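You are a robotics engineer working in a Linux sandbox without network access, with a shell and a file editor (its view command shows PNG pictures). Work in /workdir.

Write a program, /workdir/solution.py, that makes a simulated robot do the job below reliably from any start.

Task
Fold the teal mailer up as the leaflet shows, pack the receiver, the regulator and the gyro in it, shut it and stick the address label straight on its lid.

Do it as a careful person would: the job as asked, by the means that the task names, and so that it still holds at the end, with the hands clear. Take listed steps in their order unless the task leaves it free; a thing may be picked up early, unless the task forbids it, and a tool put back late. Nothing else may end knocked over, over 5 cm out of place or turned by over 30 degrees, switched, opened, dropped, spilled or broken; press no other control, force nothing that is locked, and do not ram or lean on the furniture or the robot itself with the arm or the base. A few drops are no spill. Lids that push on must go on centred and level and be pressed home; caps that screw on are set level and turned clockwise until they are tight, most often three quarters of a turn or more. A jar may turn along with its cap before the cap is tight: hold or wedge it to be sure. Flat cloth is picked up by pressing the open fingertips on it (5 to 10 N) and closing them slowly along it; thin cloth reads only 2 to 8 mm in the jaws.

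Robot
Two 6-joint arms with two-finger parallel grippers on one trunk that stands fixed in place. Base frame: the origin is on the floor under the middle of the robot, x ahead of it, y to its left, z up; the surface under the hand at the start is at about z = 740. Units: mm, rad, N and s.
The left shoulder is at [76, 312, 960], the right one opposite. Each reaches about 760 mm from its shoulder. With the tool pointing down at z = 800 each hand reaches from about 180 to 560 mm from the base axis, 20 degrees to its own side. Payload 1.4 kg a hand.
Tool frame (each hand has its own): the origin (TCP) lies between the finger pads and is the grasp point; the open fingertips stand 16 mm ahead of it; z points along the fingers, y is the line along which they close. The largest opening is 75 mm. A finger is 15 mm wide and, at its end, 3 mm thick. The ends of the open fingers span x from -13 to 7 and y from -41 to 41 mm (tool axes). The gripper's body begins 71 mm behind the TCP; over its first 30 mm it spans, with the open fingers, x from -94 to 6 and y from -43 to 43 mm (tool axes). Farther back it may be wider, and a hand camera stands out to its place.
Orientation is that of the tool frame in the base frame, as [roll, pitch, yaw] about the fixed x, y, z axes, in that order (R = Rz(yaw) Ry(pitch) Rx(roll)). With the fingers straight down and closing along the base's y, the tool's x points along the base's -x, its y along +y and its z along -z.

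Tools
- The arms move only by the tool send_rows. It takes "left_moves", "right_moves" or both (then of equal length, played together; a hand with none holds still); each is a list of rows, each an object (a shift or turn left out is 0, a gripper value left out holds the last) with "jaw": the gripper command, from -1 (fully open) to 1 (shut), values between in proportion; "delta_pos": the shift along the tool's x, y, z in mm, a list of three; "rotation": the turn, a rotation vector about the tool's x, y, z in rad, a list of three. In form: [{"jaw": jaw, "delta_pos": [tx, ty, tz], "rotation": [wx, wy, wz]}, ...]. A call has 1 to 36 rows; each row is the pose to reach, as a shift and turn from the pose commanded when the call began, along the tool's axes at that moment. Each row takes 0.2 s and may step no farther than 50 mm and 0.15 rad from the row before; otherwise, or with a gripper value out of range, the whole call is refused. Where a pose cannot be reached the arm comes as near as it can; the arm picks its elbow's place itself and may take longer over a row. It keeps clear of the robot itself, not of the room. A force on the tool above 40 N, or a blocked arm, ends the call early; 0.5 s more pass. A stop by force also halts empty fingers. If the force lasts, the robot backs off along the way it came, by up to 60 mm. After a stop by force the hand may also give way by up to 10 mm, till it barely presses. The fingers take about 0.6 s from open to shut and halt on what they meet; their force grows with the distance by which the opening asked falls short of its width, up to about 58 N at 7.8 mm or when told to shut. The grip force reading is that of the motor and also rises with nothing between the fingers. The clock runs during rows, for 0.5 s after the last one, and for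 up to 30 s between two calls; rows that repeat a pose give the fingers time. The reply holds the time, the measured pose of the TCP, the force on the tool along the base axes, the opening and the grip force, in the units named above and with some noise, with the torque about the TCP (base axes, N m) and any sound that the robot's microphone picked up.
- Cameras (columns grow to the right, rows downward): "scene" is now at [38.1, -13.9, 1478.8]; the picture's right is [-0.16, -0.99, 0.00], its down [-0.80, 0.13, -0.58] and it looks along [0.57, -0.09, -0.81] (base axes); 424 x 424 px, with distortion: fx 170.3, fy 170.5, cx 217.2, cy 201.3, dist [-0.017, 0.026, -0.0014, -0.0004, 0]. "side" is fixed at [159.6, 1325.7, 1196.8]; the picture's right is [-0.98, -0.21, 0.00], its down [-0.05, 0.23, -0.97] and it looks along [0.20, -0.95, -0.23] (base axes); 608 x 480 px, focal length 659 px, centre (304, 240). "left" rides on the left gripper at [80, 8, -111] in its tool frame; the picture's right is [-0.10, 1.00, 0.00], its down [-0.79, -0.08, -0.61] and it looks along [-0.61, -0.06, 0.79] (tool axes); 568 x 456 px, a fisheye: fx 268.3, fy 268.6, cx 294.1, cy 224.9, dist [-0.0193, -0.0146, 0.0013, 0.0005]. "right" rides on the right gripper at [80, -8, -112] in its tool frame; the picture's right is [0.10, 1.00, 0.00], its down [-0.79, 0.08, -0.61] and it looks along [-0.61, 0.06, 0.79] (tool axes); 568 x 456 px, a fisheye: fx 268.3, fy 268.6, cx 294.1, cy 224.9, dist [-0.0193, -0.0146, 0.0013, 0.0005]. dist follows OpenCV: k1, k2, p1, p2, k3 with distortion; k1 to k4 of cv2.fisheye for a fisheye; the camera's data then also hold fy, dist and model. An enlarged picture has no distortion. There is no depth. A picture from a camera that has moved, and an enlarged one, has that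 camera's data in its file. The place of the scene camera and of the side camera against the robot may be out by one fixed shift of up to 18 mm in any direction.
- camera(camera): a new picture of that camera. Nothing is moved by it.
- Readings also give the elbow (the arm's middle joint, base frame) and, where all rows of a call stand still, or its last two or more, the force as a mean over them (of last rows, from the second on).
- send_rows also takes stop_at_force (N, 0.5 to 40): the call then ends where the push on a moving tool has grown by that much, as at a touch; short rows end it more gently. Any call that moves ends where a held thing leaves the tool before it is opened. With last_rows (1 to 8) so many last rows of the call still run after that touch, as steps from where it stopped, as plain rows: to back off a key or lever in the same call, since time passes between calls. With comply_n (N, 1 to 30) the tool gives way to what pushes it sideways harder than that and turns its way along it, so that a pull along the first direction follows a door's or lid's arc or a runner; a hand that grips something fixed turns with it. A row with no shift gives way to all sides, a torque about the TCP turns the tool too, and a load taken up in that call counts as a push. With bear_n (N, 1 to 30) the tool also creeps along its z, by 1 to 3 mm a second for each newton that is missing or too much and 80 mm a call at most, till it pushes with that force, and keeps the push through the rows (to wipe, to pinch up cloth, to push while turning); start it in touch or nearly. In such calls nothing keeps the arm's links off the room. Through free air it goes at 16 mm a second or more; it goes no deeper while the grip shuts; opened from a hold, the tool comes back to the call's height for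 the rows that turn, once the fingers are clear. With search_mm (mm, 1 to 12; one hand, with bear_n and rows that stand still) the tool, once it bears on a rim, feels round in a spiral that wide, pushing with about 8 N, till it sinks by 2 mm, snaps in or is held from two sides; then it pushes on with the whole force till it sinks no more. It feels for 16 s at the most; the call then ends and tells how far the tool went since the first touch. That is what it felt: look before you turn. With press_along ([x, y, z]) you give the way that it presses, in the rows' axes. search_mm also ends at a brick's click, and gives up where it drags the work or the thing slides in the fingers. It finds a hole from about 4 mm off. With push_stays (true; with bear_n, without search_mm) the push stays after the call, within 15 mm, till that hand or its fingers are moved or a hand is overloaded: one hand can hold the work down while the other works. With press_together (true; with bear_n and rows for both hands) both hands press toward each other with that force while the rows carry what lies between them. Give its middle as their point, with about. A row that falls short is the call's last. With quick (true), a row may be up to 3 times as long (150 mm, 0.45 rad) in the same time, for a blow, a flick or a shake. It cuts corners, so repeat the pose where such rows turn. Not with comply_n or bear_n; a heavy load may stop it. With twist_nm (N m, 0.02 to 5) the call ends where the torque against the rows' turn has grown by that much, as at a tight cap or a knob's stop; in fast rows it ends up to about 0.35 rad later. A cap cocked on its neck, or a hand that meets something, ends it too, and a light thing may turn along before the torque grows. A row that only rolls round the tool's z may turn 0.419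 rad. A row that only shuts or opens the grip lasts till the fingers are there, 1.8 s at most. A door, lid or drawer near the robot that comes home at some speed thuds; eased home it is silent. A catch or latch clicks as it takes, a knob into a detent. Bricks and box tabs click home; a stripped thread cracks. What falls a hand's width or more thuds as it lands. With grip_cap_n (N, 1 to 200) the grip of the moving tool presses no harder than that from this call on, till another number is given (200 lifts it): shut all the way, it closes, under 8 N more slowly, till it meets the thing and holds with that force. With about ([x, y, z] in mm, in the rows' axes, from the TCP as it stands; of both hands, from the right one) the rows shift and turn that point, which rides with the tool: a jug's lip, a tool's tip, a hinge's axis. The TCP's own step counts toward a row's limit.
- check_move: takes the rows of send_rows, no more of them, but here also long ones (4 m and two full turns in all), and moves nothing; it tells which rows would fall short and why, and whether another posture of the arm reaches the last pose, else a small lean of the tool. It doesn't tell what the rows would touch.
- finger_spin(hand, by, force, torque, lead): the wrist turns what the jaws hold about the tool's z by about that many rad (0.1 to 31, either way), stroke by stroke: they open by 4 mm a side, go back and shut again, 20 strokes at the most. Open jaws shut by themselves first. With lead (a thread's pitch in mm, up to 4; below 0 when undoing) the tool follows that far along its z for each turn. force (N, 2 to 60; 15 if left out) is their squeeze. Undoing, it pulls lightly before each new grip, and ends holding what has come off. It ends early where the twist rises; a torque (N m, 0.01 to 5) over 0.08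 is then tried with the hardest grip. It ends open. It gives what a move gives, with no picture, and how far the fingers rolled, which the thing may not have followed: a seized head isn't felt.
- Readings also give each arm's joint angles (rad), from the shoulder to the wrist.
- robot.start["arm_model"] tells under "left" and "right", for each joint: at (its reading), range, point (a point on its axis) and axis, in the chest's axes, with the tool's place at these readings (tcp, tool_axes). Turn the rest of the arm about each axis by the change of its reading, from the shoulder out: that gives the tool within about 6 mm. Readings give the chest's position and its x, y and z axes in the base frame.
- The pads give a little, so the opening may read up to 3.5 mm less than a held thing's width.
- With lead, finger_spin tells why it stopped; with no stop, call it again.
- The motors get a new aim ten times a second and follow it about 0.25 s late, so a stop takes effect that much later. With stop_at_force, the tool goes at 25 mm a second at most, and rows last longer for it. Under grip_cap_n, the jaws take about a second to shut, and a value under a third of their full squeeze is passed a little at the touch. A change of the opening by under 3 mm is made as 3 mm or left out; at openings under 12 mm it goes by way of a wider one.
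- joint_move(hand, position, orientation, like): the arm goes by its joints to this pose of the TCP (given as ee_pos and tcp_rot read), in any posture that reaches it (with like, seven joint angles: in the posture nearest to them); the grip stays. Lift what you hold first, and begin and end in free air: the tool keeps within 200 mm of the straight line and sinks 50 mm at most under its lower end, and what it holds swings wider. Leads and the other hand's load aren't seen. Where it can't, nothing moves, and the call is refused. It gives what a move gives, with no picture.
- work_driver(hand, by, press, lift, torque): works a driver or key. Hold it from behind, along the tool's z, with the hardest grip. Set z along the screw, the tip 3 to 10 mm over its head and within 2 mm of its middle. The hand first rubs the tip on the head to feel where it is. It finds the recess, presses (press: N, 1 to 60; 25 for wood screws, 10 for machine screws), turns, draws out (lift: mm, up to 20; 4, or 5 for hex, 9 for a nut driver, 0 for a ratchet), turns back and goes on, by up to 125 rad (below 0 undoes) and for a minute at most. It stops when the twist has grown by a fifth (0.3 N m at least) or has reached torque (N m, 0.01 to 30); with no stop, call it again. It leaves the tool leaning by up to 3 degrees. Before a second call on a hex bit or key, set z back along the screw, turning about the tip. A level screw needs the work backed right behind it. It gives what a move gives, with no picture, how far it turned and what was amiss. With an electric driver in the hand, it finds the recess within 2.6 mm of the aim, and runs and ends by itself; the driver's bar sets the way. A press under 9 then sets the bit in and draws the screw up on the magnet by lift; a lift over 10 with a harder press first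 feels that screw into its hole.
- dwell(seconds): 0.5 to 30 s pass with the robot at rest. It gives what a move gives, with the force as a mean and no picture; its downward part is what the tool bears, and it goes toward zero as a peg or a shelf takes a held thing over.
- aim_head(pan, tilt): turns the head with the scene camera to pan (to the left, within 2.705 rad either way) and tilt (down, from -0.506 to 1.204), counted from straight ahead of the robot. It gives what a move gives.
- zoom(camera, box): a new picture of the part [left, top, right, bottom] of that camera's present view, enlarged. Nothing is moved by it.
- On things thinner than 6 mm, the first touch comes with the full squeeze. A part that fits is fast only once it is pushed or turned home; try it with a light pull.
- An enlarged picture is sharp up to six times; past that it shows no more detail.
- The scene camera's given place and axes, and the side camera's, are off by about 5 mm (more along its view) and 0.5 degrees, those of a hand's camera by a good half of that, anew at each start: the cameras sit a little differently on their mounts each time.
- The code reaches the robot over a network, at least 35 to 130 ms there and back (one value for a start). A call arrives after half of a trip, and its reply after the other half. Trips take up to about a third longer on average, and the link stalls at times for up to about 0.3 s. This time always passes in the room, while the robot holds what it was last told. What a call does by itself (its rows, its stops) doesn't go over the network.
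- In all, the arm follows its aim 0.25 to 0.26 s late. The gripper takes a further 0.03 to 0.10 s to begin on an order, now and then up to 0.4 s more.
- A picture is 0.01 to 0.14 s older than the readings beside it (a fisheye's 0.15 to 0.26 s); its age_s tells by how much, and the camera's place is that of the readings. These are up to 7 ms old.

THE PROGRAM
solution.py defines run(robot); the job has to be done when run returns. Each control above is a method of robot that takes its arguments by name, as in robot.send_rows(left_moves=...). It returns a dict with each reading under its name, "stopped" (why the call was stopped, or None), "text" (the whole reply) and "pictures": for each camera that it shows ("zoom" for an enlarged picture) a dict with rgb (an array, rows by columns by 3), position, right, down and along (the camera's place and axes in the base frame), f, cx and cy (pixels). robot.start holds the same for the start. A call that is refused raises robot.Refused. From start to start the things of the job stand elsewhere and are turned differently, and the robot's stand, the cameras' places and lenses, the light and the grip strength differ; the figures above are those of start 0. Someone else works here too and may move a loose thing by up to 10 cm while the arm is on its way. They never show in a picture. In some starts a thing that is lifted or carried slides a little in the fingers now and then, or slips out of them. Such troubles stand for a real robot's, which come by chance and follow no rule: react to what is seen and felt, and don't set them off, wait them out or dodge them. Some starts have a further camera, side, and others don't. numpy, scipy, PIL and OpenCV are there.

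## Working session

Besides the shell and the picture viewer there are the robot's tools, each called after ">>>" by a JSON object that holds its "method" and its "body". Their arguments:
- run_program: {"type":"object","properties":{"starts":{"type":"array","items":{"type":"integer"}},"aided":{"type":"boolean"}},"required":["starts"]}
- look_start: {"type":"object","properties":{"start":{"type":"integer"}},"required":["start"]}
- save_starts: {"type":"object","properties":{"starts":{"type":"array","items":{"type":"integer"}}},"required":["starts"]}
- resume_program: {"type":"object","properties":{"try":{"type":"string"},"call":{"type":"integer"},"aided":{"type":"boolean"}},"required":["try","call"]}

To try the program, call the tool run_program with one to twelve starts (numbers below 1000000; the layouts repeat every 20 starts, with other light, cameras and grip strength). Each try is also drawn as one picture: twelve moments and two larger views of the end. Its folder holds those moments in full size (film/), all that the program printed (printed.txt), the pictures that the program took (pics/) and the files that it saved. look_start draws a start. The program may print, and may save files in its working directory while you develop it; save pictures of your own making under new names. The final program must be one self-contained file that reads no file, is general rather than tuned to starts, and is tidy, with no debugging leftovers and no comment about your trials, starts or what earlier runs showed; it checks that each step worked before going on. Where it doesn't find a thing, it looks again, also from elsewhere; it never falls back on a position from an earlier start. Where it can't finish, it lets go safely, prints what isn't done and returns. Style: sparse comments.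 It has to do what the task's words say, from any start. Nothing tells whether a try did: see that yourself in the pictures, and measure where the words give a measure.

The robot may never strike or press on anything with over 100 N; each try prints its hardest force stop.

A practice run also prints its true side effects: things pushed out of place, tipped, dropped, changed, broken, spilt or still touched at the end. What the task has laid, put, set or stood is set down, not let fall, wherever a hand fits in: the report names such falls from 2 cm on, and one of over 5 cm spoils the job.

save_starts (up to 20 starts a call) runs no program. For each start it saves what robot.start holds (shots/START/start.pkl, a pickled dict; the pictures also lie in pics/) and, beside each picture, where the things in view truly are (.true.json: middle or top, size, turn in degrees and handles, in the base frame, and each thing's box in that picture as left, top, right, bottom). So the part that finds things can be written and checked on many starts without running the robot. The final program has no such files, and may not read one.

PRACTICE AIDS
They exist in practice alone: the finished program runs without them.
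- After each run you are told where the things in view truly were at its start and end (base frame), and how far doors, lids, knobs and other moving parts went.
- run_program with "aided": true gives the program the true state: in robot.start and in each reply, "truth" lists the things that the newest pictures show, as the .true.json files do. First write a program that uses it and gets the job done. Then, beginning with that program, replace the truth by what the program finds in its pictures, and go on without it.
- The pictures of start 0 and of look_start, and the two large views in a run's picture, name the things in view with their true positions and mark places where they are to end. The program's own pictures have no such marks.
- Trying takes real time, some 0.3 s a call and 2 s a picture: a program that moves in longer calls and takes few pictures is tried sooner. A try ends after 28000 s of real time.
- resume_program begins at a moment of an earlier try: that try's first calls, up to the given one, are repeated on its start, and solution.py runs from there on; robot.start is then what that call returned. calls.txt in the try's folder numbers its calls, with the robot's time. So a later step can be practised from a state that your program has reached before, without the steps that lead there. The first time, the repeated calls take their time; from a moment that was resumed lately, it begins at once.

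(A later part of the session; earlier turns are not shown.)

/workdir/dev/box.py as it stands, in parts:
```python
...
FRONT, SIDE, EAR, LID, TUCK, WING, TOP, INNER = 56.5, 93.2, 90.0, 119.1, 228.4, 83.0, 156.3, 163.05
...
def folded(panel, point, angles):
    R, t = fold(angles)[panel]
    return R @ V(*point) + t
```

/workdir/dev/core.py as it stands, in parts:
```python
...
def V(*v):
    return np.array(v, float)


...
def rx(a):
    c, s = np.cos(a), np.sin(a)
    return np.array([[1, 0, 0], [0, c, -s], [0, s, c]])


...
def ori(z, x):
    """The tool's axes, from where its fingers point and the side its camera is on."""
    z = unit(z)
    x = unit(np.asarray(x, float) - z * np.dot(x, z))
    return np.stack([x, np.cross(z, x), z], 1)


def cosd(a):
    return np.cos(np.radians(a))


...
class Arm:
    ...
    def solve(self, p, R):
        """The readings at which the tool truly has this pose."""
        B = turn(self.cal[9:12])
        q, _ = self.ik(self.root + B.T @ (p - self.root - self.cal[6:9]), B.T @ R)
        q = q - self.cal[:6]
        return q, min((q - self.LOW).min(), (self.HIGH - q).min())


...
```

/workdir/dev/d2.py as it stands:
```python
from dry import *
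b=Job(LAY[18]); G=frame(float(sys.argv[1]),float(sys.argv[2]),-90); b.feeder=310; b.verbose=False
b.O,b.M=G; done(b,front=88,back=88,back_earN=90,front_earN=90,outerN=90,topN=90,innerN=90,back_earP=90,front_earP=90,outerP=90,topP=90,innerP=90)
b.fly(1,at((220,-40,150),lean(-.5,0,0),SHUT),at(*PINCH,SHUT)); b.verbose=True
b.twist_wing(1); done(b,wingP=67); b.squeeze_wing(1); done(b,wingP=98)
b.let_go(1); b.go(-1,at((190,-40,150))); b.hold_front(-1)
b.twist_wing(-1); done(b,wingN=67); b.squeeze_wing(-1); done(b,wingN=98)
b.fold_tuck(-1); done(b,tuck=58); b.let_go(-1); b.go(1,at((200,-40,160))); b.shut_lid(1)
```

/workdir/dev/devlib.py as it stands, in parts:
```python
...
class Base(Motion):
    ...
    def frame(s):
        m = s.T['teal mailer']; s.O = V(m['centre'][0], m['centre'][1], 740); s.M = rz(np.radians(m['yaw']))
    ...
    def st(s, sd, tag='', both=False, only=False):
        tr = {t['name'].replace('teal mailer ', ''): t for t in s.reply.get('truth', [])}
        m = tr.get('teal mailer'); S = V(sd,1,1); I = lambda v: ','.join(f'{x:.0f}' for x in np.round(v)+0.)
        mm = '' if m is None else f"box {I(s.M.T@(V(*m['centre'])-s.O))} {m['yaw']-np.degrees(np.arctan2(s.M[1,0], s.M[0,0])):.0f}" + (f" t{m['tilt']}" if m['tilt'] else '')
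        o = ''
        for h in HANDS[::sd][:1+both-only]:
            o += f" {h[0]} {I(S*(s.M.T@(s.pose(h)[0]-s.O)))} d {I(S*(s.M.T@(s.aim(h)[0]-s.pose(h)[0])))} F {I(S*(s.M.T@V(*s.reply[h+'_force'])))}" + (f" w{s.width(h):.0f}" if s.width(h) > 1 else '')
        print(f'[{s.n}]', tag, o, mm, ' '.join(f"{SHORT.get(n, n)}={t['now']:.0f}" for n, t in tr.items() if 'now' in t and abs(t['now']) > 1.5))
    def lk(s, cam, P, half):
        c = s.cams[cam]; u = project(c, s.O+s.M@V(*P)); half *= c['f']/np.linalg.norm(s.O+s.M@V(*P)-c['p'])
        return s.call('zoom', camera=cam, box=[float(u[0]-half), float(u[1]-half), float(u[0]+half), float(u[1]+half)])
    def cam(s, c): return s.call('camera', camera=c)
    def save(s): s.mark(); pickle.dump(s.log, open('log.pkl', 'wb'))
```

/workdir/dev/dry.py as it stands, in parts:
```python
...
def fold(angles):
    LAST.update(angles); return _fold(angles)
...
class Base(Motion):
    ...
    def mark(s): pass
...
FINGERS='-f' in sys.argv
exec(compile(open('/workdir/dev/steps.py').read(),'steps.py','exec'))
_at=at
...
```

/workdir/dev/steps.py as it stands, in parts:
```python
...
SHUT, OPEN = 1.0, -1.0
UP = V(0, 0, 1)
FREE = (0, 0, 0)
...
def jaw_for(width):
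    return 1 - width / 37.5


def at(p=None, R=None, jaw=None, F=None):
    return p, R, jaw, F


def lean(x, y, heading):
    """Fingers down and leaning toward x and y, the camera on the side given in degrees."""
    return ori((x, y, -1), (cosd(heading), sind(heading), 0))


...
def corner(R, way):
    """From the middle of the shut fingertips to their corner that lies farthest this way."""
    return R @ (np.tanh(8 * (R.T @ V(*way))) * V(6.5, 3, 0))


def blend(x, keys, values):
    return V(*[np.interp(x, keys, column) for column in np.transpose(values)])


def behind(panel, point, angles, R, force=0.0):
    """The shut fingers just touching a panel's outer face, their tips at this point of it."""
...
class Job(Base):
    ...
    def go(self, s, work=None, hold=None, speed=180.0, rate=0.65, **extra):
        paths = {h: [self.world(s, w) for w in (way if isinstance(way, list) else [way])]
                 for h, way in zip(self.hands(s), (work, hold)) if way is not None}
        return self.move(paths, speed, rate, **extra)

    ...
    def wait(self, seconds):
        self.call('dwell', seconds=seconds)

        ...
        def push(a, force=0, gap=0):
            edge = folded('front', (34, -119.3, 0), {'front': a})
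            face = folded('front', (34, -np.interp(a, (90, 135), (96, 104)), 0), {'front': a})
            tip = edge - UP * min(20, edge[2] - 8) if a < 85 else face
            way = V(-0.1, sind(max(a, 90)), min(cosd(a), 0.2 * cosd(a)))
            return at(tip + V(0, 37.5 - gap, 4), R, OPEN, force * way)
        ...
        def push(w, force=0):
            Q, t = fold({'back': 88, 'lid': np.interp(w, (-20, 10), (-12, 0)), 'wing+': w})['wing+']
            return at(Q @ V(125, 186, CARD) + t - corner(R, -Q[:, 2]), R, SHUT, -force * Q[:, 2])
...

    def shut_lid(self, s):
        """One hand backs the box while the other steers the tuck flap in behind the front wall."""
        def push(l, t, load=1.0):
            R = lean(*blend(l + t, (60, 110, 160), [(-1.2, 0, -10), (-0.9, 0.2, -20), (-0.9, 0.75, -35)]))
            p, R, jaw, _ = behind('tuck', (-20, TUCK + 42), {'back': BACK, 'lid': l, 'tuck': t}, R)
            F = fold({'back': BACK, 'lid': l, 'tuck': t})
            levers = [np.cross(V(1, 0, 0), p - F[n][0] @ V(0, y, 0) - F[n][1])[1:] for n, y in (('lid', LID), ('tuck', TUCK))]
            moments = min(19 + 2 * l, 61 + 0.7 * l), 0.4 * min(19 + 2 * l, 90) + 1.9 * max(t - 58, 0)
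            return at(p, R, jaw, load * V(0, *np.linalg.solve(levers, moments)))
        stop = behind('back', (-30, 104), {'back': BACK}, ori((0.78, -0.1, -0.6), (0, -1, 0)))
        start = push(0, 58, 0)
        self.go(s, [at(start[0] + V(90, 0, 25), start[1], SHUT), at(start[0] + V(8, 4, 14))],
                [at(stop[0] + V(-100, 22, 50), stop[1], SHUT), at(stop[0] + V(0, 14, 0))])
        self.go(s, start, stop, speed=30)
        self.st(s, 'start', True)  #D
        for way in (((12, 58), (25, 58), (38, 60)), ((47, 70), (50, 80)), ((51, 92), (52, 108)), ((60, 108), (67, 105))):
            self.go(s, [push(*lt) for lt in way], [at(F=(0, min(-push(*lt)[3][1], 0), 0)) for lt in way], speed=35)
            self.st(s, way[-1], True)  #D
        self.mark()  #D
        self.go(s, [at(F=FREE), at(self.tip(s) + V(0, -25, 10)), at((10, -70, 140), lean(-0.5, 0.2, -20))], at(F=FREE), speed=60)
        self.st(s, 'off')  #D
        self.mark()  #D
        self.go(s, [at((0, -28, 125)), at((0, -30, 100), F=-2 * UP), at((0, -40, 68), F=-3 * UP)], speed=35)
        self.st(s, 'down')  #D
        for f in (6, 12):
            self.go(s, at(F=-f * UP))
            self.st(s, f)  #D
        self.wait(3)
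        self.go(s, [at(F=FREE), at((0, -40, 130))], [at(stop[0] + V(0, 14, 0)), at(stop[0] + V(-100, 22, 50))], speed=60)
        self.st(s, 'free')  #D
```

>>> {"method": "resume_program", "body": {"try": "068_start18", "call": 180, "aided": true}}

```text
start 18: the program ran to its end; ended at 500 s after 21 calls; force stops 0; side effects: none; picture: runs/069_start18/film.png
truly, at the start (base frame, mm): teal mailer middle [311.0, -14.0, 741.0], turned -72.0 degrees; receiver middle [422.0, 374.0, 752.0], turned -10.0 degrees; teal mailer inside top [315.0, -13.0, 743.0], turned -72.0 degrees; regulator middle [412.0, 300.0, 753.0], turned -3.0 degrees; gyro middle [432.0, 449.0, 752.0], turned -1.0 degrees; address label middle [358.0, -368.0, 815.0], turned -70.0 degrees; teal mailer front wall middle [227.0, -40.0, 741.0], turned to 0.0 degrees (shut 90.0, open 0.0); sunscreen middle [265.0, 585.0, 781.0], turned -100.0 degrees; teal mailer right front ear middle [263.0, -150.0, 741.0], turned to -0.0 degrees (shut 90.0, open 0.0); teal mailer right outer wall middle [349.0, -133.0, 741.0], turned to -0.0 degrees (shut 90.0, open 0.0); teal mailer right wall top middle [359.0, -166.0, 741.0], turned to 0.0 degrees (shut 90.0, open 0.0); teal mailer back wall middle [395.0, 13.0, 741.0], turned to -0.0 degrees (shut 90.0, open 0.0); teal mailer left front ear middle [194.0, 69.0, 741.0], turned to -0.0 degrees (shut 90.0, open 0.0); teal mailer right back ear middle [428.0, -97.0, 741.0], turned to 0.0 degrees (shut 90.0, open 0.0); teal mailer left outer wall middle [273.0, 105.0, 741.0], turned to -0.0 degrees (shut 90.0, open 0.0); teal mailer right inner wall middle [370.0, -199.0, 741.0], turned to 0.0 degrees (shut 90.0, open 0.0)
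truly, at the end (base frame, mm): teal mailer middle [374.0, 26.0, 741.0], turned -93.0 degrees; receiver middle [422.0, 374.0, 752.0], turned -10.0 degrees; teal mailer inside top [378.0, 26.0, 743.0], turned -93.0 degrees; regulator middle [412.0, 300.0, 753.0], turned -3.0 degrees; gyro middle [432.0, 449.0, 752.0], turned -1.0 degrees; address label middle [358.0, -368.0, 815.0], turned -70.0 degrees; teal mailer tuck flap middle [417.0, 24.0, 934.0], turned to 49.0 degrees (shut 90.0, open 0.0); teal mailer lid middle [434.0, 24.0, 859.0], turned to -3.8 degrees (shut 90.0, open 0.0); teal mailer right lid wing middle [407.0, -54.0, 861.0], turned to 98.6 degrees (shut 90.0, open 0.0); teal mailer left lid wing middle [415.0, 104.0, 861.0], turned to 97.5 degrees (shut 90.0, open 0.0); teal mailer right wall top middle [370.0, -64.0, 805.0], turned to 81.6 degrees (shut 90.0, open 0.0); teal mailer front wall middle [318.0, 29.0, 773.0], turned to 89.2 degrees (shut 90.0, open 0.0); teal mailer left wall top middle [379.0, 117.0, 804.0], turned to 92.0 degrees (shut 90.0, open 0.0); teal mailer back wall middle [431.0, 24.0, 773.0], turned to 90.2 degrees (shut 90.0, open 0.0); teal mailer right inner wall middle [370.0, -60.0, 775.0], turned to 97.7 degrees (shut 90.0, open 0.0); teal mailer right front ear middle [338.0, -62.0, 772.0], turned to 89.5 degrees (shut 90.0, open 0.0)
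truly, parts that move: teal mailer front wall turns from 90 (shut) to 0 (open) degrees: 0 at the start, 0 to 89.4 on the way, 89.2 at the end; teal mailer right front ear turns from 90 (shut) to 0 (open) degrees: -0 at the start, -0 to 89.5 on the way, 89.5 at the end; teal mailer right outer wall turns from 90 (shut) to 0 (open) degrees: -0 at the start, -0 to 89.6 on the way, 89.6 at the end; teal mailer right wall top turns from 90 (shut) to 0 (open) degrees: 0 at the start, 0 to 81.6 on the way, 81.6 at the end; teal mailer back wall turns from 90 (shut) to 0 (open) degrees: -0 at the start, -0 to 90.6 on the way, 90.2 at the end; teal mailer left front ear turns from 90 (shut) to 0 (open) degrees: -0 at the start, -0 to -0 on the way, -0 at the end; teal mailer right back ear turns from 90 (shut) to 0 (open) degrees: 0 at the start, 0 to 89.5 on the way, 89.5 at the end; teal mailer left outer wall turns from 90 (shut) to 0 (open) degrees: -0 at the start, -0 to 89.6 on the way, 89.6 at the end
[182] pinch  l 57,69,206 d 1,3,0 F 0,0,1 w3 box 3,0,3 0 t2 Ri=98 Rt=81 Ro=90 F=89 Lw=98 Rbe=90 L=-6 Rw=99 B=89
[184] over  l 57,75,171 d 1,2,-5 F 2,-3,3 w3 box 4,1,1 -1 Lw=98 Ri=98 Rt=81 Ro=90 F=87 T=101 L=-16 Rbe=90 Lt=92 B=85
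[185] free  l 121,16,213 d 0,0,-4 F 0,1,0 w24 box 4,1,3 -1 t2 Ri=98 Rt=82 Ro=90 F=89 Rbe=90 Lw=98 Rw=99 B=89 T=57 L=-4
[188] look  r 201,-40,159 d -1,0,1 F -1,0,-2 w30 box 3,-1,1 -1 Lw=98 T=57 Rw=99 Lt=92 Rt=82 L=-4 Ro=90 Ri=98 Lo=90 Li=87
MARK 188
[190] start  r -19,34,203 d -1,-2,0 F 1,-2,-1 l -29,67,49 d -1,-1,-1 F 0,2,-1 box 0,0,1 0 T=57 B=89 L=-2 Lw=98 Lt=92 Li=87 Lo=90 Rw=99 F=89 Rbe=90
[191] (38, 60)  r -14,-50,149 d -6,2,6 F 1,-1,0 l -29,63,48 d -1,3,0 F -1,-2,0 box 0,-1,1 1 B=91 L=-3 Lw=98 Lt=92 Li=87 Lo=90 T=57 Rw=99 F=89 Rbe=90
[192] (50, 80)  r -12,-55,110 d -8,-4,5 F 0,1,-1 l -29,58,48 d -1,8,0 F 0,1,0 box 0,-5,1 2 B=91 L=-3 Lw=98 Lt=92 Li=87 Lo=90 F=89 T=57 Rw=99 Rt=82
[193] (52, 108)  r -8,-37,91 d -12,-8,5 F 0,-1,0 l -28,50,49 d -2,16,0 F 0,-2,1 box 1,-12,1 4 B=91 L=-3 F=89 Lw=98 Lt=92 Li=87 Lo=90 Rt=82 Rw=99 T=57
[194] (67, 105)  r -12,-42,70 d -8,-11,-1 F 0,0,0 l -27,50,49 d -3,16,0 F 0,0,1 box 1,-12,1 4 B=91 F=89 L=-3 Lw=98 Lt=92 Li=87 Lo=90 Rt=82 Ri=98 Ro=90
MARK 194
[195] off  r 11,-70,138 d -1,0,2 F 1,-1,0 box 1,-12,1 4 B=91 L=-3 Lw=98 Lt=92 Li=87 Lo=90 T=57 F=89 Rw=99 Rt=82
MARK 195
[196] down  r 13,-49,56 d -13,9,12 F 2,-1,2 box 1,-12,1 4 F=89 B=90 L=-3 Rt=82 Ri=98 Lw=98 Ro=90 Lt=92 Li=87 Lo=90
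[197] 6  r 24,-57,45 d -24,17,23 F 1,-1,2 box 1,-13,2 4 F=89 B=90 L=-3 Rt=82 Ri=98 Ro=90 Lw=98 Lt=92 Li=87 Rbe=90
[198] 12  r 40,-70,29 d -40,30,39 F 0,1,1 box 6,-29,1 1 F=89 Ri=98 B=90 Rt=82 Ro=90 L=-3 Rbe=90 Lw=98 Lt=92 Li=87
[200] free  r 0,-41,129 d 0,1,1 F 0,0,-1 box 2,-23,1 -3 T=49 L=-4 Rw=99 Lw=98 Rt=82 F=89 Lt=92 B=90 Ri=98 Lo=90
[201] look  r 0,-41,129 d 0,1,1 F 0,0,-1 box 2,-23,1 -3 T=49 L=-4 Rw=99 Lw=98 Rt=82 F=89 Lt=92 B=90 Ri=98 Lo=90
MARK 201
MARK 201
```

```bash
cd /workdir; ls runs/069_start18/film runs/069_start18/pics | head -40; ./mont 69 4 400 'film/0[2-9]*'
```

```text
runs/069_start18/film:
00_400s.png
01_400s.png
02_426s.png
03_426s.png
04_426s.png
05_454s.png
06_454s.png
07_479s.png
08_479s.png
09_479s.png
10_500s.png
11_500s.png

runs/069_start18/pics:
235_zoom.json
235_zoom.png
244_zoom.json
244_zoom.png
258_zoom.json
258_zoom.png
(1600, 500) 8
```

View /workdir/pics/a.png

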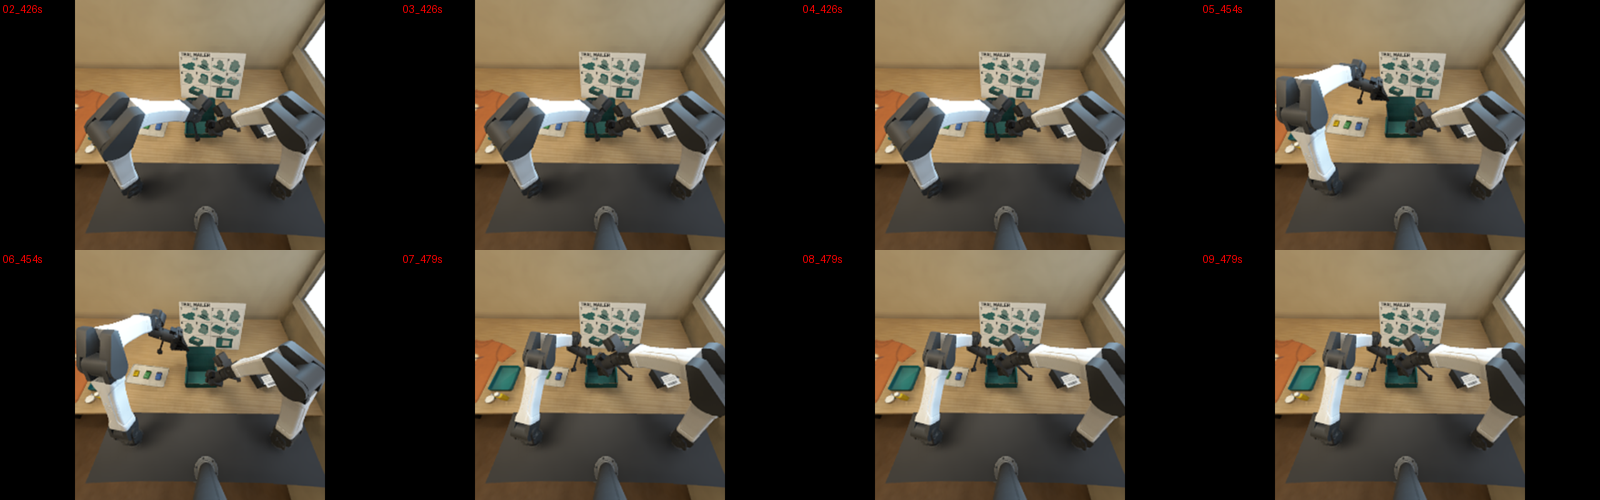

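```bash
cd /workdir; python3 - <<'E'
s=open('dev/steps.py').read()
s=s.replace("for way in (((12, 58), (25, 58), (38, 60)), ((47, 70), (50, 80)), ((51, 92), (52, 108)), ((60, 108), (67, 105))):","for way in [[w] for w in ((5, 58), (12, 58), (20, 58), (29, 58), (38, 60), (47, 70), (50, 80), (51, 92), (52, 108), (60, 108), (67, 105))]:")
s=s.replace("            self.st(s, way[-1], True)  #D\n","            self.st(s, (way[-1], push(*way[-1])[3].round(1)), True)  #D\n            if way[-1][0] > 15 and self.T['lid']['now'] < 5: return  #D\n")
open('dev/steps.py','w').write(s)
E
cat > dev/e.py <<'E'
def run(robot):
    b = Job(robot)
    def look(P, half):
        b.lk('scene', P, half); b.st(1, 'look'); b.mark()
    b.lk('scene', (0,0,100), 150); b.frame(); b.shut_lid(1); look((0,0,70), 150); b.cam('right'); b.cam('left')
    b.save()
E
./mk dev/e.py 69 188
```

```text
(no output)
```

>>> {"method": "resume_program", "body": {"try": "069_start18", "call": 188, "aided": true}}

```text
start 18: the program ran to its end; ended at 479 s after 9 calls; force stops 0; side effects: none; picture: runs/070_start18/film.png
truly, at the start (base frame, mm): teal mailer middle [311.0, -14.0, 741.0], turned -72.0 degrees; receiver middle [422.0, 374.0, 752.0], turned -10.0 degrees; teal mailer inside top [315.0, -13.0, 743.0], turned -72.0 degrees; regulator middle [412.0, 300.0, 753.0], turned -3.0 degrees; gyro middle [432.0, 449.0, 752.0], turned -1.0 degrees; address label middle [358.0, -368.0, 815.0], turned -70.0 degrees; teal mailer front wall middle [227.0, -40.0, 741.0], turned to 0.0 degrees (shut 90.0, open 0.0); sunscreen middle [265.0, 585.0, 781.0], turned -100.0 degrees; teal mailer right front ear middle [263.0, -150.0, 741.0], turned to -0.0 degrees (shut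 90.0, open 0.0); teal mailer right outer wall middle [349.0, -133.0, 741.0], turned to -0.0 degrees (shut 90.0, open 0.0); teal mailer right wall top middle [359.0, -166.0, 741.0], turned to 0.0 degrees (shut 90.0, open 0.0); teal mailer back wall middle [395.0, 13.0, 741.0], turned to -0.0 degrees (shut 90.0, open 0.0); teal mailer left front ear middle [194.0, 69.0, 741.0], turned to -0.0 degrees (shut 90.0, open 0.0); teal mailer right back ear middle [428.0, -97.0, 741.0], turned to 0.0 degrees (shut 90.0, open 0.0); teal mailer left outer wall middle [273.0, 105.0, 741.0], turned to -0.0 degrees (shut 90.0, open 0.0); teal mailer right inner wall middle [370.0, -199.0, 741.0], turned to 0.0 degrees (shut 90.0, open 0.0)
truly, at the end (base frame, mm): teal mailer middle [397.0, 28.0, 741.0], turned -90.0 degrees; receiver middle [422.0, 374.0, 752.0], turned -10.0 degrees; teal mailer inside top [401.0, 28.0, 743.0], turned -90.0 degrees; regulator middle [412.0, 300.0, 753.0], turned -3.0 degrees; gyro middle [432.0, 449.0, 752.0], turned -1.0 degrees; address label middle [358.0, -368.0, 815.0], turned -70.0 degrees; teal mailer back wall middle [453.0, 28.0, 773.0], turned to 90.6 degrees (shut 90.0, open 0.0); teal mailer tuck flap middle [434.0, 28.0, 930.0], turned to 56.9 degrees (shut 90.0, open 0.0); teal mailer lid middle [455.0, 28.0, 859.0], turned to -2.6 degrees (shut 90.0, open 0.0); teal mailer left lid wing middle [431.0, 107.0, 861.0], turned to 97.7 degrees (shut 90.0, open 0.0); teal mailer left wall top middle [396.0, 118.0, 804.0], turned to 92.1 degrees (shut 90.0, open 0.0); teal mailer left inner wall middle [396.0, 114.0, 773.0], turned to 87.2 degrees (shut 90.0, open 0.0); teal mailer left outer wall middle [396.0, 121.0, 773.0], turned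 to 89.6 degrees (shut 90.0, open 0.0); teal mailer left front ear middle [365.0, 118.0, 772.0], turned to 89.5 degrees (shut 90.0, open 0.0); teal mailer right lid wing middle [433.0, -50.0, 861.0], turned to 98.8 degrees (shut 90.0, open 0.0); teal mailer front wall middle [340.0, 27.0, 773.0], turned to 89.4 degrees (shut 90.0, open 0.0)
truly, parts that move: teal mailer front wall turns from 90 (shut) to 0 (open) degrees: 0 at the start, 0 to 89.4 on the way, 89.4 at the end; teal mailer right front ear turns from 90 (shut) to 0 (open) degrees: -0 at the start, -0 to 89.5 on the way, 89.5 at the end; teal mailer right outer wall turns from 90 (shut) to 0 (open) degrees: -0 at the start, -0 to 89.6 on the way, 89.6 at the end; teal mailer right wall top turns from 90 (shut) to 0 (open) degrees: 0 at the start, 0 to 81.5 on the way, 81.5 at the end; teal mailer back wall turns from 90 (shut) to 0 (open) degrees: -0 at the start, -0 to 90.6 on the way, 90.6 at the end; teal mailer left front ear turns from 90 (shut) to 0 (open) degrees: -0 at the start, -0 to 89.5 on the way, 89.5 at the end; teal mailer right back ear turns from 90 (shut) to 0 (open) degrees: 0 at the start, 0 to 0 on the way, 0 at the end; teal mailer left outer wall turns from 90 (shut) to 0 (open) degrees: -0 at the start, -0 to 89.6 on the way, 89.6 at the end
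[191] start  r -19,33,203 d -1,-2,0 F 1,0,1 l -29,66,49 d -1,0,0 F 0,3,0 box 0,0,1 0 T=57 B=89 Lbe=90 L=-2 Lw=98 Lt=92 Li=87 Lo=90 Rw=99 F=89
[192] ((5, 58), array([ 0. , -0.1, -0.2]))  r -19,21,200 d -1,-1,0 F -1,3,1 l -29,66,49 d -1,0,0 F 0,2,0 box 0,0,1 0 T=59 B=90 Lbe=90 Lw=98 Lt=92 Li=87 Lo=90 Rw=99 F=89
[193] ((12, 58), array([ 0. , -0.2, -0.4]))  r -20,6,197 d 0,-2,-3 F 0,3,1 l -29,66,49 d -1,0,0 F 0,2,0 box 0,0,1 0 T=68 B=90 Lbe=90 L=3 Lw=98 Lt=92 Li=87 Lo=90 Rw=99 F=89
[194] ((20, 58), array([ 0. , -0.2, -0.5]))  r -18,-14,182 d -2,0,3 F 1,0,0 l -29,66,49 d -1,0,0 F 0,2,-1 box 0,0,1 0 B=91 T=57 Lbe=90 L=-3 Lw=98 Lt=92 Li=87 Lo=90 Rw=99 F=89
[195] look  r -18,-14,182 d -2,0,3 F 1,0,0 box 0,0,1 0 B=91 T=57 Lbe=90 L=-3 Lw=98 Lt=92 Li=87 Lo=90 Rw=99 F=89
MARK 195
MARK 197
```

```bash
cd /workdir; grep -h -E "^\[[0-9]+\] (tuck|wall|top|stood|rest) " runs/0[345]*/printed.txt | cut -c1-200 | tail -22; ./mont 70 3 520 all
```

```text
[27] rest  r 101,131,105 d -2,3,-2 F 0,-2,0 w3 box -4,1,1 -1 Rw=54 B=38 L=5
[33] rest  r 97,106,108 d 3,8,5 F 1,-2,1 w3 box -28,13,2 -9 Rw=47 B=40 L=19
[32] top  r 118,-63,204 d -7,2,-1 F 0,1,-1 w3 box -1,-28,51 0 t60 Rw=32 F=60 Ro=2 L=2 B=49
[46] rest  r 61,191,134 d 1,0,-4 F 1,-3,0 box 0,0,2 0 Rw=29
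[50] rest  r 129,179,141 d 2,-1,-2 F 1,-1,0 box 0,0,2 0 Rw=29
[51] rest  r 132,179,142 d 0,0,-3 F 0,2,-1 box 0,0,2 0 Rw=29
[14] top  r 106,35,118 d -3,6,5 F 2,3,0 w3 box 1,-1,1 -2 Rw=50 B=82 L=3
[16] rest  r 103,109,107 d -3,9,4 F 1,-2,1 w3 box -5,2,1 -3 Rw=54 B=46 L=6
[22] top  r 116,-63,201 d -5,2,2 F 1,2,-1 w3 box 0,-29,52 0 t62 Rw=31 F=62 Ro=2 B=49
[41] tuck  r 63,-80,126 d -7,13,8 F 1,-2,1 box 0,0,2 0 Rw=30 L=7 Lfe=-3 Rfe=-3
[42] wall  r 37,-14,49 d -7,40,-7 F 3,-3,10 box 0,0,1 0 L=17 Rw=17 B=141 F=76 Rbe=-9 Rfe=-4 Lbe=-9
[62] stood  l 56,52,181 d 0,8,2 F 0,3,0 box 14,-7,1 -4 Rfe=-4 F=61 L=7 Rbe=-25 Rw=21
[38] tuck  r 62,-75,131 d -6,11,6 F 0,2,0 box 0,0,2 0 Rw=30 L=7
[39] wall  r 43,33,34 d -7,0,12 F 1,-2,2 box 0,0,2 0 B=134 L=2 Rw=30
[40] wall  r 47,26,19 d -11,-1,22 F 1,4,4 box 0,-14,1 -3 B=135 Rw=30
[55] stood  l 55,53,181 d 1,7,2 F 1,4,0 box 0,-1,2 0 t1 F=88 Rw=30 B=92
[38] tuck  r 62,-75,131 d -6,11,6 F -1,2,0 box 0,0,2 0 Rw=30 L=7
[39] wall  r 41,19,45 d -4,4,3 F 1,-2,5 box 0,0,1 0 B=135 L=2 Rw=30 F=77
[55] stood  l 55,53,181 d 1,7,2 F 0,2,0 box 0,0,2 0 t1 F=87 L=2 Rw=30 Rbe=-6 B=92
[72] top  l 63,-7,69 d 6,2,4 F 1,1,4 box 2,1,1 0 Li=50 Lt=46 Lfe=99 Lo=90 F=86 Lbe=90 B=82
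[77] top  l 95,-13,27 d 0,8,6 F -1,0,4 w66 box 2,1,1 0 Lfe=91 Lo=88 Lt=86 Li=62 Lbe=89 F=87
[115] stood  r 56,52,178 d 0,8,5 F -1,4,1 box 0,1,4 0 t2 Lfe=90 Li=86 Lt=93 F=90 Lo=90 Rw=30 Lbe=90 L=3 B=90
(1560, 1040) 5
```

View /workdir/pics/a.png

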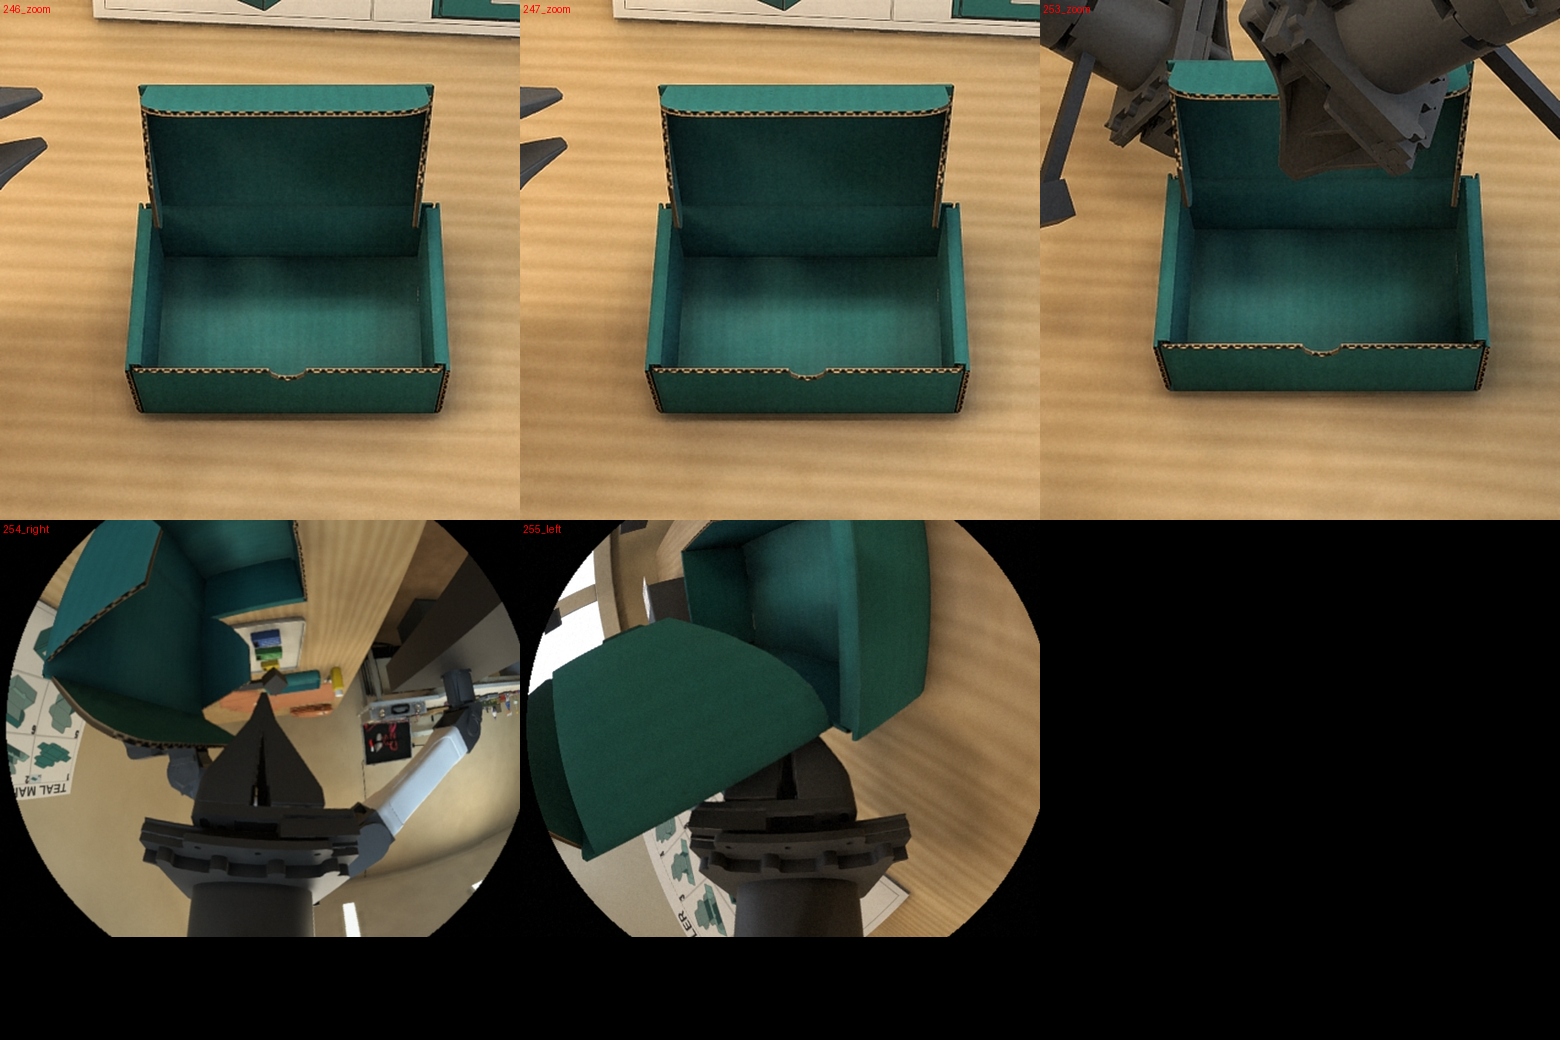

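```bash
cd /workdir; python3 - <<'E'
s=open('dev/steps.py').read()
a=s.index("        def push(l, t, load=1.0):"); b=s.index("        stop = behind('back', (-30, 104)")
s=s[:a]+'''        def push(l, t, r, spring):
            angles = {'back': 90, 'lid': l, 'tuck': t}
            R = lean(*blend(l + t, (60, 110, 160), [(-1.2, 0, -10), (-0.9, 0.2, -20), (-0.9, 0.75, -35)]))
            p, F = behind('tuck', (-20, TUCK + r), angles, R)[0], fold(angles)
            levers = [np.cross(V(1, 0, 0), p - F[n][0] @ V(0, y, 0) - F[n][1])[1:] for n, y in (('lid', LID), ('tuck', TUCK))]
            return at(p, R, SHUT, V(0, *np.linalg.solve(levers, (spring, (36 + 1.9 * (t - 58)) * (spring > 0)))))
'''+s[b:]
s=s.replace("start = push(0, 58, 0)","start = push(-3, 57, 25, 0)")
a=s.index("        for way in [[w] for w in"); b=s.index("            self.go(s, [push(*lt) for lt in way]")
s=s[:a]+"        for way in [[w] for w in ((5, 64, 25, 110), (15, 64, 25, 130), (28, 64, 25, 130), (41, 64, 25, 130), (54, 64, 25, 130), (66, 64, 25, 130), (56, 62, 40, 70), (53, 72, 40, 90), (52, 84, 40, 90), (52, 96, 40, 80), (52, 107, 40, 70), (60, 107, 40, 110), (67, 104, 40, 130))]:\n"+s[b:]
open('dev/steps.py','w').write(s)
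E
./mk dev/e.py 69 188
```

```text
(no output)
```

>>> {"method": "resume_program", "body": {"try": "069_start18", "call": 188, "aided": true}}

```text
start 18: the program ran to its end; ended at 481 s after 10 calls; force stops 0; side effects: ml box back is still touched; picture: runs/071_start18/film.png
truly, at the start (base frame, mm): teal mailer middle [311.0, -14.0, 741.0], turned -72.0 degrees; receiver middle [422.0, 374.0, 752.0], turned -10.0 degrees; teal mailer inside top [315.0, -13.0, 743.0], turned -72.0 degrees; regulator middle [412.0, 300.0, 753.0], turned -3.0 degrees; gyro middle [432.0, 449.0, 752.0], turned -1.0 degrees; address label middle [358.0, -368.0, 815.0], turned -70.0 degrees; teal mailer front wall middle [227.0, -40.0, 741.0], turned to 0.0 degrees (shut 90.0, open 0.0); sunscreen middle [265.0, 585.0, 781.0], turned -100.0 degrees; teal mailer right front ear middle [263.0, -150.0, 741.0], turned to -0.0 degrees (shut 90.0, open 0.0); teal mailer right outer wall middle [349.0, -133.0, 741.0], turned to -0.0 degrees (shut 90.0, open 0.0); teal mailer right wall top middle [359.0, -166.0, 741.0], turned to 0.0 degrees (shut 90.0, open 0.0); teal mailer back wall middle [395.0, 13.0, 741.0], turned to -0.0 degrees (shut 90.0, open 0.0); teal mailer left front ear middle [194.0, 69.0, 741.0], turned to -0.0 degrees (shut 90.0, open 0.0); teal mailer right back ear middle [428.0, -97.0, 741.0], turned to 0.0 degrees (shut 90.0, open 0.0); teal mailer left outer wall middle [273.0, 105.0, 741.0], turned to -0.0 degrees (shut 90.0, open 0.0); teal mailer right inner wall middle [370.0, -199.0, 741.0], turned to 0.0 degrees (shut 90.0, open 0.0)
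truly, at the end (base frame, mm): teal mailer middle [396.0, 28.0, 741.0], turned -89.0 degrees; receiver middle [422.0, 374.0, 752.0], turned -10.0 degrees; teal mailer inside top [400.0, 28.0, 743.0], turned -89.0 degrees; regulator middle [412.0, 300.0, 753.0], turned -3.0 degrees; gyro middle [432.0, 449.0, 752.0], turned -1.0 degrees; address label middle [358.0, -368.0, 815.0], turned -70.0 degrees; teal mailer back wall middle [452.0, 29.0, 773.0], turned to 91.2 degrees (shut 90.0, open 0.0); teal mailer lid middle [450.0, 29.0, 859.0], turned to -0.4 degrees (shut 90.0, open 0.0); teal mailer left lid wing middle [426.0, 107.0, 859.0], turned to 97.7 degrees (shut 90.0, open 0.0); teal mailer tuck flap middle [426.0, 28.0, 929.0], turned to 56.9 degrees (shut 90.0, open 0.0); teal mailer left wall top middle [394.0, 118.0, 804.0], turned to 92.1 degrees (shut 90.0, open 0.0); teal mailer left inner wall middle [394.0, 114.0, 773.0], turned to 87.2 degrees (shut 90.0, open 0.0); teal mailer left outer wall middle [394.0, 121.0, 773.0], turned to 89.6 degrees (shut 90.0, open 0.0); teal mailer right lid wing middle [428.0, -50.0, 860.0], turned to 98.8 degrees (shut 90.0, open 0.0); teal mailer front wall middle [339.0, 27.0, 773.0], turned to 89.4 degrees (shut 90.0, open 0.0); teal mailer right wall top middle [397.0, -62.0, 805.0], turned to 81.5 degrees (shut 90.0, open 0.0)
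truly, parts that move: teal mailer front wall turns from 90 (shut) to 0 (open) degrees: 0 at the start, 0 to 89.4 on the way, 89.4 at the end; teal mailer right front ear turns from 90 (shut) to 0 (open) degrees: -0 at the start, -0 to 89.5 on the way, 89.5 at the end; teal mailer right outer wall turns from 90 (shut) to 0 (open) degrees: -0 at the start, -0 to 89.6 on the way, 89.6 at the end; teal mailer right wall top turns from 90 (shut) to 0 (open) degrees: 0 at the start, 0 to 81.5 on the way, 81.5 at the end; teal mailer back wall turns from 90 (shut) to 0 (open) degrees: -0 at the start, -0 to 91.2 on the way, 91.2 at the end; teal mailer left front ear turns from 90 (shut) to 0 (open) degrees: -0 at the start, -0 to 89.5 on the way, 89.5 at the end; teal mailer right back ear turns from 90 (shut) to 0 (open) degrees: 0 at the start, 0 to 89.5 on the way, 89.5 at the end; teal mailer left outer wall turns from 90 (shut) to 0 (open) degrees: -0 at the start, -0 to 89.6 on the way, 89.6 at the end
[191] start  r -19,48,194 d -1,-1,0 F 1,2,1 l -29,66,49 d -1,0,-1 F 0,3,0 box 0,0,1 0 T=57 B=89 L=-2 Lw=98 Lt=92 Li=87 Lo=90 Lfe=90 Rw=99 F=89
[192] ((5, 64, 25, 110), array([ 0. , -0.4, -2. ]))  r -18,27,185 d -2,-1,4 F -1,4,2 l -29,66,49 d -1,0,-1 F 0,2,0 box 0,0,1 0 T=58 B=91 L=8 Lw=98 Lt=92 Li=87 Lo=90 Lfe=90 Rw=99 F=89
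[193] ((15, 64, 25, 130), array([ 0. , -0.2, -1.9]))  r -20,6,182 d 0,-1,-1 F 0,2,2 l -29,66,49 d -1,0,-1 F 0,2,-1 box 0,0,1 0 T=72 B=91 L=10 Lw=98 Lt=92 Li=87 Lo=90 Lfe=90 Rw=99 F=89
[194] ((28, 64, 25, 130), array([ 0. ,  0.2, -1.9]))  r -19,-17,167 d -1,-4,-1 F 0,2,2 l -28,65,49 d -2,2,0 F 0,3,-1 box 0,0,1 0 T=89 B=91 L=12 Lw=98 Lt=92 Li=87 Lo=90 Lfe=90 Rw=99 F=89
[195] ((41, 64, 25, 130), array([ 0. ,  0.6, -1.8]))  r -13,-41,140 d -7,0,6 F 0,2,1 l -28,63,49 d -2,4,0 F 0,1,0 box 0,-1,1 1 B=91 Lw=98 T=57 Lt=92 Li=87 Lo=90 Lfe=90 Rw=99 F=89
[196] look  r -13,-41,140 d -7,0,6 F 0,2,1 box 0,-1,1 1 B=91 Lw=98 T=57 Lt=92 Li=87 Lo=90 Lfe=90 Rw=99 F=89
MARK 196
MARK 198
```

```bash
cd /workdir; python3 - <<'E'
s=open('dev/steps.py').read()
a=s.index("    def shut_lid(self, s):")
s=s[:a]+'''    def shut_lid(self, s):
        """One hand backs the box; the other straddles lid and tuck flap and steers them in."""
        def straddle(l, t, gap=0, load=1.0):
            (P, a), (Q, b) = (fold({'back': 90, 'lid': l, 'tuck': t})[n] for n in ('lid', 'tuck'))
            R = rx(np.radians(0.6 * l - 4)) @ lean(np.interp(l, (10, 65), (-1.1, -0.6)), 0, 0)
            span = R[:, 1] * np.sign(R[1, 1])
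            near = Q @ V(-10, TUCK + 35, 0) + b - corner(R, Q[:, 2]) * V(0, 1, 1) + 3 * span * (span @ Q[:, 2] > 0)
            width = gap + (P @ V(0, TUCK, 0) + a - near) @ P[:, 2] / (span @ P[:, 2])
            bend = (36 + 1.9 * (t - 58)) / 35
            force = bend * Q[:, 2] + (l > 9) * (170 - bend * (35 + 109 * cosd(t))) / 90 * P[:, 2]
            return at(near + span * width / 2, R, jaw_for(width), load * force)
        stop = behind('back', (-30, 104), {'back': 90}, ori((0.78, -0.1, -0.6), (0, -1, 0)))
        start = straddle(-3, 57, 24, 0)
        self.go(s, [at(start[0] + V(90, 0, 40), *start[1:]), at(start[0] + V(8, 2, 14))],
                [at(stop[0] + V(-100, 22, 50), stop[1], SHUT), at(stop[0] + V(0, 16, 0))])
        self.go(s, start, stop, speed=30)
        self.st(s, 'start', True)  #D
        for way in [[w] for w in ((4, 66, 16), (7, 80, 12), (7, 95, 8), (7, 110, 3), (14, 110), (26, 110), (38, 110), (50, 110), (58, 110), (67, 107))]:
            self.go(s, [straddle(*w) for w in way], [at(F=(0, min(-straddle(*w)[3][1], 0), 0)) for w in way], speed=35)
            self.st(s, (way[-1], straddle(*way[-1])[3].round(1)), True)  #D
        self.mark()  #D

        def press(l, force):
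            R = rx(np.radians(10)) @ lean(-0.5, 0, 0)
            tip = folded('lid', (-10, TUCK - 24, 0), {'back': 90, 'lid': l}) - corner(R, -UP) * V(0, 0, 1)
            return at(tip - 37.5 * R[:, 1] * np.sign(R[1, 1]), R, OPEN, -force * UP)
        self.go(s, press(67, 1.5), at(F=FREE), speed=30)
        self.st(s, 'opened')  #D
        self.go(s, [press(78, 3), press(90, 4)], speed=30)
        self.st(s, 'down')  #D
        for f in (8, 12):
            self.go(s, at(F=-f * UP))
            self.st(s, f)  #D
        self.wait(3)
        self.go(s, [at(F=FREE), at((0, -60, 130))], [at(stop[0] + V(0, 16, 0)), at(stop[0] + V(-100, 22, 50))], speed=60)
        self.st(s, 'free')  #D
'''
open('dev/steps.py','w').write(s)
E
cd dev; python3 d2.py 400 20 -f | sed -n '/tuck.: 58/,$p'; cd ..; cat > dev/e.py <<'E'
def run(robot):
    b = Job(robot)
    def look(P, half):
        b.lk('scene', P, half); b.st(1, 'look'); b.mark()
    b.lk('scene', (0,0,100), 150); b.frame(); b.shut_lid(1); b.go(1,at((200,-40,160))); look((0,0,70), 150); b.wait(10); look((0,0,70), 150)
    b.save()
E
./mk dev/e.py 69 188
```

```text
t 84 {'tuck': 58}
  let_go:317 r finger:front=-1 r finger:top+=1
  shut_lid:387 l m=18j4 l elbow=38
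  shut_lid:389 r finger:tuck=1 l finger:back=1 l body:lid=5 l body:wing-=6
  shut_lid:392 r finger:tuck=1 l finger:back=1
  shut_lid:392 r finger:tuck=1 l finger:back=1
  shut_lid:392 r finger:tuck=1 l finger:back=1
  shut_lid:392 r finger:tuck=1 l finger:back=1
  shut_lid:392 r finger:tuck=1 r finger:lid=-0 l finger:back=1
  shut_lid:392 r finger:tuck=1 r finger:lid=1 l finger:back=1
  shut_lid:392 r finger:tuck=1 r finger:lid=-0 l finger:back=1
  shut_lid:392 r finger:tuck=1 r finger:lid=1 l finger:back=1
  shut_lid:392 r finger:tuck=1 r finger:lid=-0 l finger:back=1
  shut_lid:392 r finger:tuck=1 r finger:lid=0 l finger:back=1
  shut_lid:400 r finger:lid=1 l finger:back=1
  shut_lid:402 r finger:lid=1 l finger:back=1
  shut_lid:405 r finger:lid=1 l finger:back=1
  shut_lid:405 r finger:lid=1 l finger:back=1
  shut_lid:408 l m=18j4 l elbow=38 r finger:lid=1
```

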